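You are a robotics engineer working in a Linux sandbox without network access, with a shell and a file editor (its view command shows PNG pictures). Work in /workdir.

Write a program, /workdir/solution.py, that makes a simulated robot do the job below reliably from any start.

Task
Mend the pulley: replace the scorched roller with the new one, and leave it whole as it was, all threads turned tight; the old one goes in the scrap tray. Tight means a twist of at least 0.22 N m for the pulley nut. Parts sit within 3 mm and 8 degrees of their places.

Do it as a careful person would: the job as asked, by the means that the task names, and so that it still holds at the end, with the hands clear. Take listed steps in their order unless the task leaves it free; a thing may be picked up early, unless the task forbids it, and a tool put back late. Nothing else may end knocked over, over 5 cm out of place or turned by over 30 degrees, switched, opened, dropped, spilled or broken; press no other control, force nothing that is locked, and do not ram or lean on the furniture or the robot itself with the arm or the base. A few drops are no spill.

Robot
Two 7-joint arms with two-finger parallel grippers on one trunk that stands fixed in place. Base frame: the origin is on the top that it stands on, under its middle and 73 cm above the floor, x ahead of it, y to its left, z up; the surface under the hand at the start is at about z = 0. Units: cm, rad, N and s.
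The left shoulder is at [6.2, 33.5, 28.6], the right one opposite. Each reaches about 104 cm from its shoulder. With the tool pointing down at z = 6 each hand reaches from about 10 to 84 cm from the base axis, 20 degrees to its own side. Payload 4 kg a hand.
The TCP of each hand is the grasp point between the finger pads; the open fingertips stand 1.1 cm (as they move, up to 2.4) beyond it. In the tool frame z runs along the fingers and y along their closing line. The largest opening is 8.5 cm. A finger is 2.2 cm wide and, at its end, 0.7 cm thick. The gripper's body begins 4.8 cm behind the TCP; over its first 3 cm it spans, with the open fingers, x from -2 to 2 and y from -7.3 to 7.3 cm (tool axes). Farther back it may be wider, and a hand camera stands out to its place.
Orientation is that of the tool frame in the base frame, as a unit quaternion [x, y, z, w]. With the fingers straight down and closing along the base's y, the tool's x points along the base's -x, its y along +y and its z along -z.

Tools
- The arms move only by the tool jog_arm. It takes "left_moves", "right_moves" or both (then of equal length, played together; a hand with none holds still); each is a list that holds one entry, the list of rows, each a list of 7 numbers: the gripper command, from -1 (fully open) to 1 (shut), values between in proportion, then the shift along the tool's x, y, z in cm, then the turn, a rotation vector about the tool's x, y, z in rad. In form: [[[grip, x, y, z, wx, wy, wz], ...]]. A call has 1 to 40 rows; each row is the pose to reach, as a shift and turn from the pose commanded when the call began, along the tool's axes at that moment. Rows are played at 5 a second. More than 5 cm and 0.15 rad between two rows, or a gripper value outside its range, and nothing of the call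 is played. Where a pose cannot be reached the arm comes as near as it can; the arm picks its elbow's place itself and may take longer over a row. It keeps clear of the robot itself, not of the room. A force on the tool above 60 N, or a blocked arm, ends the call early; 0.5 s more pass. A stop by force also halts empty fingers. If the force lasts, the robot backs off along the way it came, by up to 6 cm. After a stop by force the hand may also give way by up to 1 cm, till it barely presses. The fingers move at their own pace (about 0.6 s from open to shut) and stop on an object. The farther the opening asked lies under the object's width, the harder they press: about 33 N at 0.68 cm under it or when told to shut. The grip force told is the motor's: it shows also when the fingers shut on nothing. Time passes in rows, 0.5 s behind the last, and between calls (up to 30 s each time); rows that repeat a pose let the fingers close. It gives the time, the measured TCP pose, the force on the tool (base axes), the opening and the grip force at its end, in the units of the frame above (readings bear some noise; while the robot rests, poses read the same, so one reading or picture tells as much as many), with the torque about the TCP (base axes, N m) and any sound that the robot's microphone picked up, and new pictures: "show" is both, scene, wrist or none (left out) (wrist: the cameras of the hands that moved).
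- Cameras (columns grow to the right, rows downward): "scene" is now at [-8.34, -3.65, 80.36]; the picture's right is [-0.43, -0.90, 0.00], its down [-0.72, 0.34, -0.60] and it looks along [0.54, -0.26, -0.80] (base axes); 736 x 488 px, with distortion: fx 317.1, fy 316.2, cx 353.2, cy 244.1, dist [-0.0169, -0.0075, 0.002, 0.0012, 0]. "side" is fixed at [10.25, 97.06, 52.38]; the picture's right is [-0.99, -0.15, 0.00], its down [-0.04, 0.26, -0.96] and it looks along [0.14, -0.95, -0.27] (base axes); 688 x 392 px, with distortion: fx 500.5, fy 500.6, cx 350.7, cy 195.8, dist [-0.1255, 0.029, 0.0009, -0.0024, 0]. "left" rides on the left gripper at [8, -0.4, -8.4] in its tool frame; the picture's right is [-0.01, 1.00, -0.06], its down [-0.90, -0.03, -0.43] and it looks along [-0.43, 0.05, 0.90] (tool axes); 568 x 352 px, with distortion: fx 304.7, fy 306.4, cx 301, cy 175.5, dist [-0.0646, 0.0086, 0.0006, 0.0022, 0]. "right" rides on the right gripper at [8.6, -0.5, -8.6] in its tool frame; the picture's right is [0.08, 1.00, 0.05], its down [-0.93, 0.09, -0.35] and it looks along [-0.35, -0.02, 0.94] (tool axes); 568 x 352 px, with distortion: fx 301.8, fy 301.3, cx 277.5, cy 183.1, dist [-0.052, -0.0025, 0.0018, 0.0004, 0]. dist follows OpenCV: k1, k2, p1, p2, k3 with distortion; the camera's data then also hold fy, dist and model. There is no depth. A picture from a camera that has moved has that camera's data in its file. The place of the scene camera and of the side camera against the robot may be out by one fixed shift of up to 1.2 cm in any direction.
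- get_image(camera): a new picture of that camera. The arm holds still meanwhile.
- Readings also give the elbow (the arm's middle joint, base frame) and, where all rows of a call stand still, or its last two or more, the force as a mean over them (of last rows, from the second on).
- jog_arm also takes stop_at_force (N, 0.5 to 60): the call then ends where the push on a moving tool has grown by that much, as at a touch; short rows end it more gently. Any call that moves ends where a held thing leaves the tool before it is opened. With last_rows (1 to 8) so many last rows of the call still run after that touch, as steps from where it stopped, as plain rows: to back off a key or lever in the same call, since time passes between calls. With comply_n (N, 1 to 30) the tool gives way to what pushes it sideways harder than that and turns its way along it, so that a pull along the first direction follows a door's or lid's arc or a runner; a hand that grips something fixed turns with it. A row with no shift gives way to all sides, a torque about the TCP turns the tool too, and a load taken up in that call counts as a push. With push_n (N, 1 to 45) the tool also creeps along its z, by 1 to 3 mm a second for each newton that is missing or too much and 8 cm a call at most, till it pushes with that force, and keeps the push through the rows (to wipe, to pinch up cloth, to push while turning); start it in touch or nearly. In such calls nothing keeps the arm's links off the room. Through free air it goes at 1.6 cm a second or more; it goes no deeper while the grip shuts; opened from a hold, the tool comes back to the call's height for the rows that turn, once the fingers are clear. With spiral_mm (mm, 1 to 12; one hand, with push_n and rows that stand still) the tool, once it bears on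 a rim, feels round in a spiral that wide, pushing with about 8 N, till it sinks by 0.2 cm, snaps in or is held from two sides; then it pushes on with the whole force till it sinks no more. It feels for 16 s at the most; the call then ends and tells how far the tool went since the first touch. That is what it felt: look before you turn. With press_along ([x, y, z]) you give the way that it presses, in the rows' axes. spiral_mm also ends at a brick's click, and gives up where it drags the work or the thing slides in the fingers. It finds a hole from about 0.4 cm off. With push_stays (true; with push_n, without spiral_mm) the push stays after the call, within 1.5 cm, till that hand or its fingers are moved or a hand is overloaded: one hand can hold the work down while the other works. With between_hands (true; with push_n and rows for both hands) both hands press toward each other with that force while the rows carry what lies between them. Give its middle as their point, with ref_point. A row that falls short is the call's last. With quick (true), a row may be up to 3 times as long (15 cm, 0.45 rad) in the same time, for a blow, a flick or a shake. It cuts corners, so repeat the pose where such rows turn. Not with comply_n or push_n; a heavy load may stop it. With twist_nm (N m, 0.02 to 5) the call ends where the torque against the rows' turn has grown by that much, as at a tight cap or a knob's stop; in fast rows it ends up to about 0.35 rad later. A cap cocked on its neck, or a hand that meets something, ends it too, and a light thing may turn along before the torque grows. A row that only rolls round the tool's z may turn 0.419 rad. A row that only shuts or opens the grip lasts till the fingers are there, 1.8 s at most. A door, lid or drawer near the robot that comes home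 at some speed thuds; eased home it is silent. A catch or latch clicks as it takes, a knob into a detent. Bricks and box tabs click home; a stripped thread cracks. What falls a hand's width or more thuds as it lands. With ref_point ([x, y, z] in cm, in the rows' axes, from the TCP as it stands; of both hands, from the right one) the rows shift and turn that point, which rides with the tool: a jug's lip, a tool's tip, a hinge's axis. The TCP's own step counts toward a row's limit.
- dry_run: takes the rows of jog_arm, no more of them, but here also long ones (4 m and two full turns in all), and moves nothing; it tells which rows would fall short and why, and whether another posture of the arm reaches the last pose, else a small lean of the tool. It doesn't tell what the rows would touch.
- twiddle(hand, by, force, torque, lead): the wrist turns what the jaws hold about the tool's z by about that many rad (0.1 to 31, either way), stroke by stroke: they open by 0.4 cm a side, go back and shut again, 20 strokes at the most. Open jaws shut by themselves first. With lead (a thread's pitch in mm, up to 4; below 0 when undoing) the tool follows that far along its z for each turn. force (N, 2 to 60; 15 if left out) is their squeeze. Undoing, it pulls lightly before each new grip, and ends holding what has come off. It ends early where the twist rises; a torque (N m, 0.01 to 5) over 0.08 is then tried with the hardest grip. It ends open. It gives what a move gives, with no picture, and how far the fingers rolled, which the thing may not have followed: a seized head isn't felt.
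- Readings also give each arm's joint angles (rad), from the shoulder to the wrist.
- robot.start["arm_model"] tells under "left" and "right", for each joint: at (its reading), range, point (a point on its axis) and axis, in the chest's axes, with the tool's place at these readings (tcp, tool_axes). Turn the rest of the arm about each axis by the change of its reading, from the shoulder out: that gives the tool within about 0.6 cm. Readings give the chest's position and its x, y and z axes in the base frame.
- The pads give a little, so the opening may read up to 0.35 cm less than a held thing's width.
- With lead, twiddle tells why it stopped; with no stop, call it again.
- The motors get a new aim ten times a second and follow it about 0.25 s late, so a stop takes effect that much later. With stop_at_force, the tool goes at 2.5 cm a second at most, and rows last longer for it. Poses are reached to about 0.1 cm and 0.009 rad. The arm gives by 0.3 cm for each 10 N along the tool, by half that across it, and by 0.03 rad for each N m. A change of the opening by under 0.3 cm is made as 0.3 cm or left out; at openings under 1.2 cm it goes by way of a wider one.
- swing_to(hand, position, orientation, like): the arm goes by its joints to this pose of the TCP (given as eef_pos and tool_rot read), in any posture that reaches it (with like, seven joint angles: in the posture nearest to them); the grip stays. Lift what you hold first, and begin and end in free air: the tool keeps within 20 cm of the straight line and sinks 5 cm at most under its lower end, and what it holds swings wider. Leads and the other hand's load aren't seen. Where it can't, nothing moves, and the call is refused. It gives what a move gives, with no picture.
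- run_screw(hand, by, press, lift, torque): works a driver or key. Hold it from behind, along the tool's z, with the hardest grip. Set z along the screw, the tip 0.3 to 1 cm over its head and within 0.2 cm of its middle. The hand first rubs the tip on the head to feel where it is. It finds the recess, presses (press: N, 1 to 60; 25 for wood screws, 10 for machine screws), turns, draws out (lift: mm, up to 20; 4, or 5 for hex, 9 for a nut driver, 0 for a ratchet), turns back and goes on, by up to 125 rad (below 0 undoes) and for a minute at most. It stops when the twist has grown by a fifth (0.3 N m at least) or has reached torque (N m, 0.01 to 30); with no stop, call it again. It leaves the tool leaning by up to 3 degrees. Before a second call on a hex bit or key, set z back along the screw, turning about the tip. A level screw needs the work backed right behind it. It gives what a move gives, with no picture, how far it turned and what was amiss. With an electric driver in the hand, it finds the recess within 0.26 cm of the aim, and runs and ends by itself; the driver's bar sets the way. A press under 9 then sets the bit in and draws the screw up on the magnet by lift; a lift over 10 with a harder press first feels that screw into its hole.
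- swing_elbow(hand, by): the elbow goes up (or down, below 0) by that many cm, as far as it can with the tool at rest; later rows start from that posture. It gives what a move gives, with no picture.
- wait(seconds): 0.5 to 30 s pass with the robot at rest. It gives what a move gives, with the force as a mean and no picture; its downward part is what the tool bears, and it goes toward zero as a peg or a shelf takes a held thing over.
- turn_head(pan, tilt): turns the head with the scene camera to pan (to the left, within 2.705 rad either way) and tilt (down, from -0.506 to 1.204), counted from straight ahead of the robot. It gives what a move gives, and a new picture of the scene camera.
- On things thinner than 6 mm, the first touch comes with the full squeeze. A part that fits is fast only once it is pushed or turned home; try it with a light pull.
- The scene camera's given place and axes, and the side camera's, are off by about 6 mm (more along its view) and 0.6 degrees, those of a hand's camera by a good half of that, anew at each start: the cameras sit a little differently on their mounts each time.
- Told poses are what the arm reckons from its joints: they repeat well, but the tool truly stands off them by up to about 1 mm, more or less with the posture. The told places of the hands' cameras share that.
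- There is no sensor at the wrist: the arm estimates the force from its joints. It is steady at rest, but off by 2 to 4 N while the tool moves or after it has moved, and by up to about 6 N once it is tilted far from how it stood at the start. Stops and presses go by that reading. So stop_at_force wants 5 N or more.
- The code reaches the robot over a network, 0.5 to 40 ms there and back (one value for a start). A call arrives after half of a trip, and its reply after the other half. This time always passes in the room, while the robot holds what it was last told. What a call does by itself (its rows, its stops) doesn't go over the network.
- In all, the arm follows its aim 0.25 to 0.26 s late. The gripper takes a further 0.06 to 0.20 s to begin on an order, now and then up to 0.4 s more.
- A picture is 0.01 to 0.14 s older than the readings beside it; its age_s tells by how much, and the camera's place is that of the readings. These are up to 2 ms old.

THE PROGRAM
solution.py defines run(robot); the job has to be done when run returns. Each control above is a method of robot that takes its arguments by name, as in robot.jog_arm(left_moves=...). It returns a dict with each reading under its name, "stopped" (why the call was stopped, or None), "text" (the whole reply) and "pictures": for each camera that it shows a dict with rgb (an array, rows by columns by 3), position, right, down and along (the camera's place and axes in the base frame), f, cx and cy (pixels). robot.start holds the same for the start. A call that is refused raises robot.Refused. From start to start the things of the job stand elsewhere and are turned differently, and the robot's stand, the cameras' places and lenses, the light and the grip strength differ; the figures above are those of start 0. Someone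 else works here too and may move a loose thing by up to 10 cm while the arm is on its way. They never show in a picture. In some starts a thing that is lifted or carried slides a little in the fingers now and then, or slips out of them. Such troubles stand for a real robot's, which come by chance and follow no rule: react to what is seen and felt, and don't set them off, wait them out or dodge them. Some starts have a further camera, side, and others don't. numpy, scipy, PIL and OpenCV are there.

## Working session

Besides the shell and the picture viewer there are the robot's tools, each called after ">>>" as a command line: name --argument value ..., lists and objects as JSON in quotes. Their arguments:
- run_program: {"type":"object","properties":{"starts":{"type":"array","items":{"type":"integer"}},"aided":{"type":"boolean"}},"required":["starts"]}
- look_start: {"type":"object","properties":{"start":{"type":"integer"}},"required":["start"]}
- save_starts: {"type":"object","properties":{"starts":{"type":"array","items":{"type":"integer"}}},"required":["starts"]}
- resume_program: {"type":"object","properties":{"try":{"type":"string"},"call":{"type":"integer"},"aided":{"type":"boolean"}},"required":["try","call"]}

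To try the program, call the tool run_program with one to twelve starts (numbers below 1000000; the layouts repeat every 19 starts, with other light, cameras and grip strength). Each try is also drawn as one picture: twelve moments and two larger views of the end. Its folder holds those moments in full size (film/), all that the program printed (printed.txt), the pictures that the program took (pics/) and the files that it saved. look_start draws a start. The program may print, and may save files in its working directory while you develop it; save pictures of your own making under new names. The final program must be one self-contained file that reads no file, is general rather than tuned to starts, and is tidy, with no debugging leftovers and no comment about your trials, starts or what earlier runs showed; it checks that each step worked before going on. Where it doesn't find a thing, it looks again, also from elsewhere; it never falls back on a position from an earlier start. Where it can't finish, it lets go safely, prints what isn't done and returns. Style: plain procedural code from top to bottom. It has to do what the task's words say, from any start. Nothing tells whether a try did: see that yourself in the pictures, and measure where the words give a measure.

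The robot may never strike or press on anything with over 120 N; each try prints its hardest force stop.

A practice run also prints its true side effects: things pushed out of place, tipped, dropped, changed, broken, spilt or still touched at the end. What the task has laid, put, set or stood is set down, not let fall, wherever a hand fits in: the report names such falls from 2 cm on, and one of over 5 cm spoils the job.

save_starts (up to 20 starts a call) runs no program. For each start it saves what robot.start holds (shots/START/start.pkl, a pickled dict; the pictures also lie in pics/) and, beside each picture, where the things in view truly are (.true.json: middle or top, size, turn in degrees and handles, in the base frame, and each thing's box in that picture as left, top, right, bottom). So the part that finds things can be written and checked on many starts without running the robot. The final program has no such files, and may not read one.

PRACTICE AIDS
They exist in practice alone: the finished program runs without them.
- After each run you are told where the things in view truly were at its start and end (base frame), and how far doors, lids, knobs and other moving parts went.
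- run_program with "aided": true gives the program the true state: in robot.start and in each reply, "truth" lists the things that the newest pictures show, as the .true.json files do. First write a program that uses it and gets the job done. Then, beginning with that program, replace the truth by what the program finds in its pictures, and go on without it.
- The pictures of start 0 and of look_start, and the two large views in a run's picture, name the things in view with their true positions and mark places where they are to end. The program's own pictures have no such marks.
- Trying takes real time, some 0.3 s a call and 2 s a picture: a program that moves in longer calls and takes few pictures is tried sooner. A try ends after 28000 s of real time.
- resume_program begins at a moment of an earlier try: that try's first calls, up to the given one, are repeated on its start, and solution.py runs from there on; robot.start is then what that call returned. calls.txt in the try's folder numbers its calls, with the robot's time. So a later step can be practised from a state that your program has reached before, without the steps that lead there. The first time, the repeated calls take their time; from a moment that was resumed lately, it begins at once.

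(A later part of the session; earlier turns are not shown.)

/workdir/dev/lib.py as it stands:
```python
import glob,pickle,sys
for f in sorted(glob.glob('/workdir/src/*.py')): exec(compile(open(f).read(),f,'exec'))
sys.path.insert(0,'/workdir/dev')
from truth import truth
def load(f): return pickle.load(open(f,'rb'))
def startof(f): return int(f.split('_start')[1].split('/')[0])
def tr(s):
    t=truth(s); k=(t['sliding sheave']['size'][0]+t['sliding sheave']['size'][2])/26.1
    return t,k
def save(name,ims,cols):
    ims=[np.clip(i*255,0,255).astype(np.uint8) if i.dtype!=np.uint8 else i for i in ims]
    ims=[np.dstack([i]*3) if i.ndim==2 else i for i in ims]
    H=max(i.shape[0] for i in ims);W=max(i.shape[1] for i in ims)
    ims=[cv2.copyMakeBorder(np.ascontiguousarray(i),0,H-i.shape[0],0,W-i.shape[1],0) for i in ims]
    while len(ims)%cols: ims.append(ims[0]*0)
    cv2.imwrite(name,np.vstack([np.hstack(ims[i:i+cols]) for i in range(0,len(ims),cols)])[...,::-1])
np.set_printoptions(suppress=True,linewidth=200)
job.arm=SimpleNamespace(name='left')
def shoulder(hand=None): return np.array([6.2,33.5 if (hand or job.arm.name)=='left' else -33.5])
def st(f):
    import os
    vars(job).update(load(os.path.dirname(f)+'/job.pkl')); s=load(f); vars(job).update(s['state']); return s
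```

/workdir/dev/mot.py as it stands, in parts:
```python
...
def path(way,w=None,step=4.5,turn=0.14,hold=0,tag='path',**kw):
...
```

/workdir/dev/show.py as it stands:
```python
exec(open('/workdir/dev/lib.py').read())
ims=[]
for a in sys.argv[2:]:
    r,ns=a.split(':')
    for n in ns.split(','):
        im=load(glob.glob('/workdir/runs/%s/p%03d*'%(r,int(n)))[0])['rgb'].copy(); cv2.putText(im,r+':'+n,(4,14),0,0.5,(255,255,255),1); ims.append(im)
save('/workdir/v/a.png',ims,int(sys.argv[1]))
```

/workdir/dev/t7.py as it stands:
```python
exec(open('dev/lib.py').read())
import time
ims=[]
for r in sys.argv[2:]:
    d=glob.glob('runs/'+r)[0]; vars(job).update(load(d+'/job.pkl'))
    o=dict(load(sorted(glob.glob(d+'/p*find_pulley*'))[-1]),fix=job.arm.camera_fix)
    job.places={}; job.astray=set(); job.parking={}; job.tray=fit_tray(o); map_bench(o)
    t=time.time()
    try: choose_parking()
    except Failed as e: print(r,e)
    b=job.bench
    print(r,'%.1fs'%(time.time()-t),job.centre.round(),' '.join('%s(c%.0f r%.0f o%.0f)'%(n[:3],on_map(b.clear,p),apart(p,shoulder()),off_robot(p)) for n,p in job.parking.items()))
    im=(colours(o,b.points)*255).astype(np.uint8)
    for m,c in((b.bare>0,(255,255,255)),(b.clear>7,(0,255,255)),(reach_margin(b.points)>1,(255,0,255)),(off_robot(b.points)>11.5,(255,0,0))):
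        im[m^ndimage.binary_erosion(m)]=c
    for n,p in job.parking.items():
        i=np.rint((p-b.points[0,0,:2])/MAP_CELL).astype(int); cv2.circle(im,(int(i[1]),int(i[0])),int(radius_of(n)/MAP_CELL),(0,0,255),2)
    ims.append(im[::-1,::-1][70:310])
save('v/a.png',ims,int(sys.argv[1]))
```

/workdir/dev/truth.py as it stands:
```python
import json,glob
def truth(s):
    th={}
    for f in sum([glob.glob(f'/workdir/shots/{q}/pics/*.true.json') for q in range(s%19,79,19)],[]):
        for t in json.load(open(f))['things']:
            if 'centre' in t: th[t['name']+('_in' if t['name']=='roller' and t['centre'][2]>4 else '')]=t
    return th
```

```bash
cd /workdir; grep -n "survey \|TRUE brake" runs/031_start55/trace.txt | cut -c1-220 | tail -12; echo; grep -n "TROUBLE\|# .* new roller" runs/031_start53/trace.txt | cut -c1-200 | head; cat tv.sh; grep -n "TROUBLE" runs/031_start5[14]/trace.txt
```

```text
14:      TRUE brake cleaner can [42.0, 41.8, 9.4] 55.0 0
19:12 22.0 l feel_down<survey [21.07 5.96 12.79] 59.1 F -2.1 1.8 0.8 T 0.2 w 0.0 67 q0.3 -0.1 1.2 e69 the force on the tool changed by as much as was as 
20:13 22.9 l feel_down<survey [21.07 5.96 12.79] 59.1 F -2.8 2.9 5.7 T 0.21 w 0.0 67 q0.3 -0.1 1.2 e69  
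22:   # 14 survey [21.07 5.97] 12.79 46.70 1.03 [0.04 0.17 -0.40] [28.57 -28.78] [27.32 18.22] [32.07 47.22] [30.32 41.97] [38.32 -28.53] [31.82 -3.28] [31.88 -14.19]
257:      TRUE brake cleaner can [42.8, 39.1, 9.4] 86.0 0

174:   # 167 new roller [0.55 [31.08 -23.04 1.03] False 1.89]
177:   # 171 new roller [0.55 [30.92 -23.29 1.03] False 1.88]
182:   # 178 TROUBLE seat the new roller something is in the fingers' way
186:   # 183 new roller [0.54 [30.98 -23.08 1.03] False 1.90]
189:   # 186 new roller [0.59 [30.73 -23.44 1.03] False 1.85]
194:   # 193 TROUBLE seat the new roller something is in the fingers' way
198:   # 198 new roller [0.54 [30.99 -23.09 1.03] False 1.89]
201:   # 201 new roller [0.60 [30.72 -23.36 1.03] False 1.85]
206:   # 208 TROUBLE seat the new roller something is in the fingers' way
210:   # 213 new roller [0.57 [30.96 -23.08 1.03] False 1.89]
#!/bin/bash
# tv.sh run from to : compact trace between call numbers
awk -v a=$2 -v b=$3 '/^[0-9]/{n=$1} n>=a&&n<=b' /workdir/runs/$1*/trace.txt | sed -E 's/ q-?[0-9.]+ -?[0-9.]+ -?[0-9.]+ e[0-9]+//; s/the force on the tool changed.*/TOUCH/; s/^([0-9]+) [0-9.]+ [lr] /\1 /; s/ T -?[0-9.]+//' | cut -c1-140
runs/031_start51/trace.txt:118:   # 101 TROUBLE take the washer off the washer slipped out of the fingers
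runs/031_start54/trace.txt:206:   # 205 TROUBLE put the plate on the fingers did not close on the plate
```

```bash
cd /workdir && ./tv.sh 031_start53 160 179; grep "# .* survey\|# .* scale" runs/031_start53/trace.txt; python dev/t7.py 2 031_start53 031_start55; grep -n "set_down\|park\|look_down" runs/031_start55/trace.txt | sed -E 's/ q-?[0-9.]+ -?[0-9.]+ -?[0-9.]+ e[0-9]+//' | cut -c1-130 | grep travel | head -12
```

```text
162 travel<look_down [42.06 -14.68 20.70] 45.0 F -0.6 1.2 -0.1 w 2.68 0  
163 PIC p163_look_down_locate_tray.pkl
      TRUE scorched roller [40.1, -17.6, 2.6] 0.0 6
   # 163 in tray [[40.08 -17.53 2.75] [41.13 -11.53 2.75] [37.53 -10.33 2.75]]
166 travel<look_down [31.51 -20.19 16.72] 75.2 F -0.1 -0.4 0.2 w 2.68 0  
167 PIC p167_look_down_locate_roller.pkl
   # 167 new roller [0.55 [31.08 -23.04 1.03] False 1.89]
170 travel<go_near [29.49 -23.61 5.21] -161.6 F 0.2 -0.6 0.3 w 2.68 0  
171 PIC p171_locate_roller_take_roller.pkl
   # 171 new roller [0.55 [30.92 -23.29 1.03] False 1.88]
175 go_near<take_roller [30.34 -23.50 3.96] -162.4 F 0.2 0.2 0.1 w 2.68 0  
176 reach_down<take_roller [30.86 -23.31 1.36] -162.4 F -1.0 0.0 1.2 w 2.59 0 TOUCH
177 reach_down<take_roller [30.86 -23.29 1.36] -162.4 F -1.7 2.2 5.8 w 2.59 0  
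178 reach_down<take_roller [30.86 -23.29 1.36] -162.4 F -1.7 2.1 5.7 w 2.59 0  
   # 178 TROUBLE seat the new roller something is in the fingers' way
179 PIC p179_attempt.pkl
   # 14 survey [37.05 -2.22] 14.00 18.57 1.06 [0.05 -0.00 -0.14] [45.80 14.03] [34.30 11.78] [27.55 9.03] [35.05 19.03] [28.80 15.53] [24.55 -6.47] [40.13 -17.41]
   # 139 scale 105.63 105.70 [0.06 0.00 -0.09]
031_start53 0.8s [37. -2.] pla(c9 r44 o44) was(c19 r35 o32) nut(c12 r32 o25) dog(c17 r32 o36) spa(c14 r29 o29) new(c8 r46 o53) old(c8 r61 o27)
031_start55 0.8s [21.  6.] pla(c7 r29 o53) was(c14 r62 o13) nut(c7 r26 o29) dog(c13 r68 o17) spa(c11 r69 o12) new(c7 r45 o28) old(c9 r54 o22)
108:93 144.8 l travel<set_down [32.07 47.12 1.19] 105.0 F -1.1 1.9 0.2 T 0.11 w 1.95 35  
120:106 160.5 l travel<set_down [27.30 18.23 1.84] 29.8 F -1.5 0.9 -0.1 T 0.1 w 2.79 28  
132:119 177.1 l travel<set_down [30.22 41.88 0.68] 120.0 F -0.6 1.5 -1.3 T 0.14 w 3.15 26  
144:132 195.5 l travel<set_down [38.36 -28.57 0.73] 59.8 F -1.1 1.1 -0.2 T 0.14 w 2.48 30  
149:139 205.2 l travel<look_down [22.15 9.10 15.64] 60.0 F -1.4 0.3 0.0 T 0.16 w 3.59 0  
159:149 217.0 l travel<set_down [28.54 -28.82 1.31] 45.0 F -0.9 0.9 -2.0 T 0.2 w 3.53 38  
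165:156 226.1 l travel<look_down [22.17 9.05 15.67] 60.0 F -1.3 0.9 -1.0 T 0.14 w 4.68 0  
173:165 235.6 l travel<look_down [28.45 -14.03 19.61] 165.0 F -2.7 0.8 0.7 T 0.15 w 1.55 26  
176:169 238.4 l travel<set_down [32.11 -14.72 3.23] 120.2 F -1.5 1.6 0.3 T 0.13 w 1.55 26  
181:176 245.8 l travel<look_down [29.90 -12.20 19.63] 120.1 F -1.6 1.2 0.5 T 0.17 w 2.69 0  
185:180 247.3 l travel<look_down [19.53 -4.51 15.63] 120.1 F -1.4 1.0 0.5 T 0.2 w 2.65 0  
200:201 266.2 l travel<look_down [17.61 6.05 15.56] 164.9 F -1.2 2.6 0.8 T -0.03 w 2.04 0  
```

View /workdir/v/a.png

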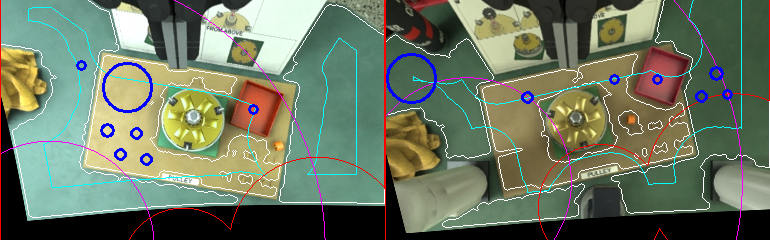

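```bash
cd /workdir && grep -n "TRUE brake" -B14 runs/031_start55/trace.txt | tail -16 | sed -E 's/ q-?[0-9.]+ -?[0-9.]+ -?[0-9.]+ e[0-9]+//' | cut -c1-130; grep "3[0-9]\.[0-9]* [345][0-9]\.[0-9]* " runs/031_start55/trace.txt | grep travel| sed -E 's/ q-?[0-9.]+ -?[0-9.]+ -?[0-9.]+ e[0-9]+//' | cut -c1-120; python - <<'EOF'
import glob,pickle
for f in sorted(glob.glob('/workdir/runs/031_start55/p*.pkl')):
    d=pickle.load(open(f,'rb'))
    for t in d['truth'] or []:
        if 'brake' in t['name']: print(f.split('/')[-1],t['centre'])
EOF
```

```text
--
243-246 322.9 l jaws<let_go [21.05 5.84 8.84] 59.1 F -1.8 1.0 -0.4 T 0.15 w 3.59 0  
244-249 330.0 l travel<look_down [31.11 38.59 15.67] -89.6 F 0.1 0.7 -0.3 T 0.19 w 3.59 0  
245-250 PIC p250_look_down_locate_part.pkl
246-      TRUE bronze spacer [21.0, 5.8, 9.3] -73.0 0
247-   # 250 dog 0.67 [30.32 41.97 -0.93]
248-253 333.6 l travel<straddle [30.26 41.94 0.47] -150.2 F -1.6 1.4 0.7 T 0.16 w 4.28 0  
249-254 335.5 l feel_down<straddle [30.32 41.94 -1.06] -150.2 F -1.7 1.1 0.4 T 0.15 w 4.28 0 the force on the tool changed by as m
250-255 336.4 l feel_down<straddle [30.32 41.94 -1.06] -150.2 F -2.2 1.1 5.9 T 0.14 w 4.28 0  
251-256 337.2 l straddle<take_centred [30.30 41.92 -0.87] -150.2 F -1.3 1.6 -0.6 T 0.08 w 4.28 0  
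252-257 338.1 l jaws<grip [30.30 41.92 -0.88] -150.2 F -1.3 1.6 -0.7 T 0.07 w 3.15 26  
253-258 339.0 l jaws<let_go [30.30 41.92 -0.88] -150.2 F -1.2 1.6 -0.8 T 0.08 w 4.37 0  
254-259 342.3 l take_centred<put_on [30.33 41.94 -0.88] 119.7 F -0.5 0.8 0.4 T 0.19 w 4.37 0  
255-260 343.2 l jaws<grip [30.33 41.93 -0.88] 119.7 F -0.7 0.7 0.5 T 0.18 w 3.13 20  
256-261 PIC p261_put_on_attempt.pkl
257:      TRUE brake cleaner can [42.8, 39.1, 9.4] 86.0 0
93 144.8 l travel<set_down [32.07 47.12 1.19] 105.0 F -1.1 1.9 0.2 T 0.11 w 1.95 35  
119 177.1 l travel<set_down [30.22 41.88 0.68] 120.0 F -0.6 1.5 -1.3 T 0.14 w 3.15 26  
249 330.0 l travel<look_down [31.11 38.59 15.67] -89.6 F 0.1 0.7 -0.3 T 0.19 w 3.59 0  
253 333.6 l travel<straddle [30.26 41.94 0.47] -150.2 F -1.6 1.4 0.7 T 0.16 w 4.28 0  
293 389.1 l travel<look_down [31.97 43.81 15.57] -104.9 F -1.1 -1.2 0.5 T 0.15 w 3.89 0  
297 392.8 l travel<straddle [32.06 47.15 0.73] -165.1 F -1.1 1.5 -0.4 T 0.18 w 3.36 0  
p007_survey_attempt.pkl [42.0, 41.8, 9.4]
p009_survey_attempt.pkl [42.0, 41.8, 9.4]
p022_pulley_turn_loosen.pkl [42.0, 41.8, 9.4]
p024_pulley_turn_loosen.pkl [42.0, 41.8, 9.4]
p026_pulley_turn_loosen.pkl [42.0, 41.8, 9.4]
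p028_pulley_turn_loosen.pkl [42.0, 41.8, 9.4]
p090_take_off_attempt.pkl [42.0, 41.8, 9.4]
p103_take_off_attempt.pkl [42.0, 41.8, 9.4]
p116_take_off_attempt.pkl [42.0, 41.8, 9.4]
p129_take_off_attempt.pkl [42.0, 41.8, 9.4]
p140_look_down_take_off.pkl [42.0, 41.8, 9.4]
p146_take_off_attempt.pkl [42.0, 41.8, 9.4]
p220_put_on_attempt.pkl [42.0, 41.8, 9.4]
p242_put_on_attempt.pkl [42.0, 41.8, 9.4]
p250_look_down_locate_part.pkl [42.0, 41.8, 9.4]
p261_put_on_attempt.pkl [42.8, 39.1, 9.4]
p264_put_on_attempt.pkl [42.8, 39.1, 9.4]
p272_look_down_locate_part.pkl [42.8, 39.1, 9.4]
p283_put_on_attempt.pkl [42.8, 39.1, 9.4]
p286_put_on_attempt.pkl [42.8, 39.1, 9.4]
p294_look_down_locate_part.pkl [42.8, 39.1, 9.4]
p305_put_on_attempt.pkl [42.8, 39.1, 9.4]
p308_put_on_attempt.pkl [42.8, 39.1, 9.4]
p329_pulley_turn_tighten_nut.pkl [42.8, 39.1, 9.4]
p430_pulley_turn_tighten_stroke.pkl [42.8, 39.1, 9.4]
p444_pulley_turn_tighten_stroke.pkl [42.8, 39.1, 9.4]
```

```bash
cd /workdir && python dev/show.py 2 031_start53:167,171 031_start55:250,180 ; python - <<'EOF'
import sys; sys.path.insert(0,'/workdir/dev')
from truth import truth
import numpy as np
seen={}
for s in range(19):
    t=truth(s); b=t.get('pulley board'); c=t['sliding sheave']
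    for k,v in t.items():
        if 'size' in v: seen.setdefault(k,v['size'])
    if b:
        a=np.radians(b['yaw']+90); R=np.array([[np.cos(a),np.sin(a)],[-np.sin(a),np.cos(a)]])
        f=lambda n:(R@(np.array(t[n]['centre'][:2])-b['centre'][:2])).round(1) if n in t else None
        print(s,b['centre'][:2],b['yaw']+90,b['size'],c['size'][0],f('sliding sheave'),f('scrap tray'),f('pulley leaflet'),f('yellow t-shirt'),f('roller'))
print(seen)
EOF
```

```text
0 [27.7, -5.2] -11.0 [44.5, 26.7, 1.5] 14.5 [0. 0.] [  6.5 -15.6] [25.3 -3.2] [ 1.5 48. ] [ -1.7 -12.6]
1 [32.9, 20.0] 11.0 [49.4, 27.1, 1.4] 12.9 [0. 0.] [  5.1 -21.7] [25.  -0.6] [ 1.2 48.6] [ -3.8 -21.6]
2 [24.5, 4.0] 9.0 [47.9, 27.8, 1.6] 13.2 [ 0.9 -1.1] [  7.5 -15.1] [25.7 -4.6] None [12.5  2. ]
3 [37.4, 1.5] -3.0 [45.8, 29.4, 1.6] 15.1 [0. 0.] [  5.4 -14.6] [26.1  2. ] None [ -3.3 -17.6]
4 [31.2, 0.9] -6.0 [46.7, 28.7, 1.5] 13.0 [0. 0.] [  5.8 -17.9] [25.9  0. ] None [ -7.3 -14.8]
5 [33.5, -7.5] -6.0 [45.2, 28.7, 1.5] 14.0 [1.5 0.5] [  6.9 -14.4] [25.9  1.7] [ 1.6 48.5] [ -3.2 -17.1]
6 [23.3, -4.1] -12.0 [49.4, 27.3, 1.5] 13.8 [ 0.9 -0.6] [  4.4 -21.6] [25.3 -0.9] None [11.3 -7.9]
7 [33.4, -2.4] -1.0 [50.5, 28.6, 1.4] 13.5 [0.6 1.8] [  5.8 -17.1] [25.9 -1.8] [ 1.4 48.5] [ -2.6 -14. ]
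9 [34.7, 2.5] -10.0 [46.7, 28.4, 1.5] 13.6 [0.3 1.7] [  7.2 -16.5] [26.  -1.5] [ 1.6 48.5] [ -1.8 -12. ]
10 [27.4, 1.3] 9.0 [45.8, 29.4, 1.4] 15.2 [ 1.2 -1.1] [  6.1 -21.1] [25.8 -0. ] None [ -2.8 -15.5]
11 [33.9, 2.5] -14.0 [46.0, 26.5, 1.5] 14.5 [ 0.5 -0.5] [  5.3 -16. ] [24.8 -2.8] None [ -1.8 -19.1]
12 [26.6, 1.3] 10.0 [46.1, 28.0, 1.4] 14.3 [0. 0.] [  6.5 -21.8] [26.6 -1.3] None [ 7.9 -9.6]
13 [33.3, 12.7] 7.0 [47.6, 28.1, 1.5] 14.4 [1.  0.4] [  6.4 -15.6] [25.8 -1.4] [ 1.  48.5] [ -2.7 -14.5]
14 [37.5, 13.1] -5.0 [47.2, 25.9, 1.5] 14.2 [ 0.2 -1.6] [  6.4 -15.9] [25.3 -2.8] [ 1.5 48.5] [ -6.9 -22.1]
15 [36.1, -1.5] -10.0 [49.4, 29.3, 1.5] 14.9 [ 1.  -0.6] [  6.7 -15.2] [26.   0.2] None [ -1.2 -22.2]
16 [36.3, 3.6] -2.0 [46.2, 28.8, 1.5] 13.6 [0. 0.] [  4.9 -19.2] [26.2 -0.5] None [ -2.5 -10.8]
17 [21.6, 3.2] 13.0 [49.4, 28.8, 1.4] 14.5 [0.1 2.7] [  6.3 -19.8] [25.9 -0.2] None [ -2.1 -10.3]
18 [28.2, -1.0] 2.0 [47.7, 28.8, 1.5] 14.7 [1.1 2. ] [  7.2 -16.1] [26.6  0.5] None [ -0.8 -10.8]
{'roller': [2.1, 1.5, 2.1], 'roller_in': [2.1, 1.5, 2.1], 'ramp plate': [12.1, 12.0, 1.7], 'starter dog': [3.2, 3.2, 0.9], 'bronze spacer': [2.5, 2.5, 1.0], 'thrust washer': [2.8, 2.8, 0.5], 'pulley nut': [2.6, 2.6, 1.2], 'scorched roller': [2.1, 1.5, 2.1], 'scrap tray': [11.4, 9.4, 2.3], 'pulley leaflet': [40.3, 18.5, 25.5], 'fork oil bottle': [10.4, 5.6, 21.8], 'sliding sheave': [14.5, 14.5, 12.5], 'pulley board': [44.5, 26.7, 1.5], 'welding rod box': [8.4, 4.4, 17.5], 'degreaser spray': [11.1, 5.8, 27.0], 'heat paint can': [6.2, 6.2, 20.5], 'workshop manual': [4.2, 18.0, 25.0], 'brake cleaner can': [6.2, 6.2, 20.5], 'engine oil bottle': [16.1, 8.7, 33.8]}Traceback (most recent call last):
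  File "/workdir/dev/show.py", line 6, in <module>
    im=load(glob.glob('/workdir/runs/%s/p%03d*'%(r,int(n)))[0])['rgb'].copy(); cv2.putText(im,r+':'+n,(4,14),0,0.5,(255,255,255),1); ims.append(im)
            ~~~~~~~~~~~~~~~~~~~~~~~~~~~~~~~~~~~~~~~~~~~~~~~^^^
IndexError: list index out of range
```

View /workdir/v/a.png

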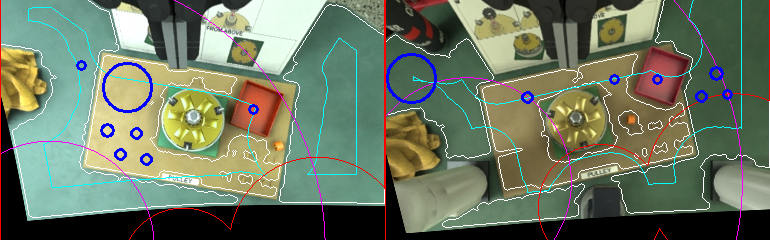

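```bash
cd /workdir && python dev/show.py 2 031_start53:167,171 031_start55:250,181
```

```text
(no output)
```

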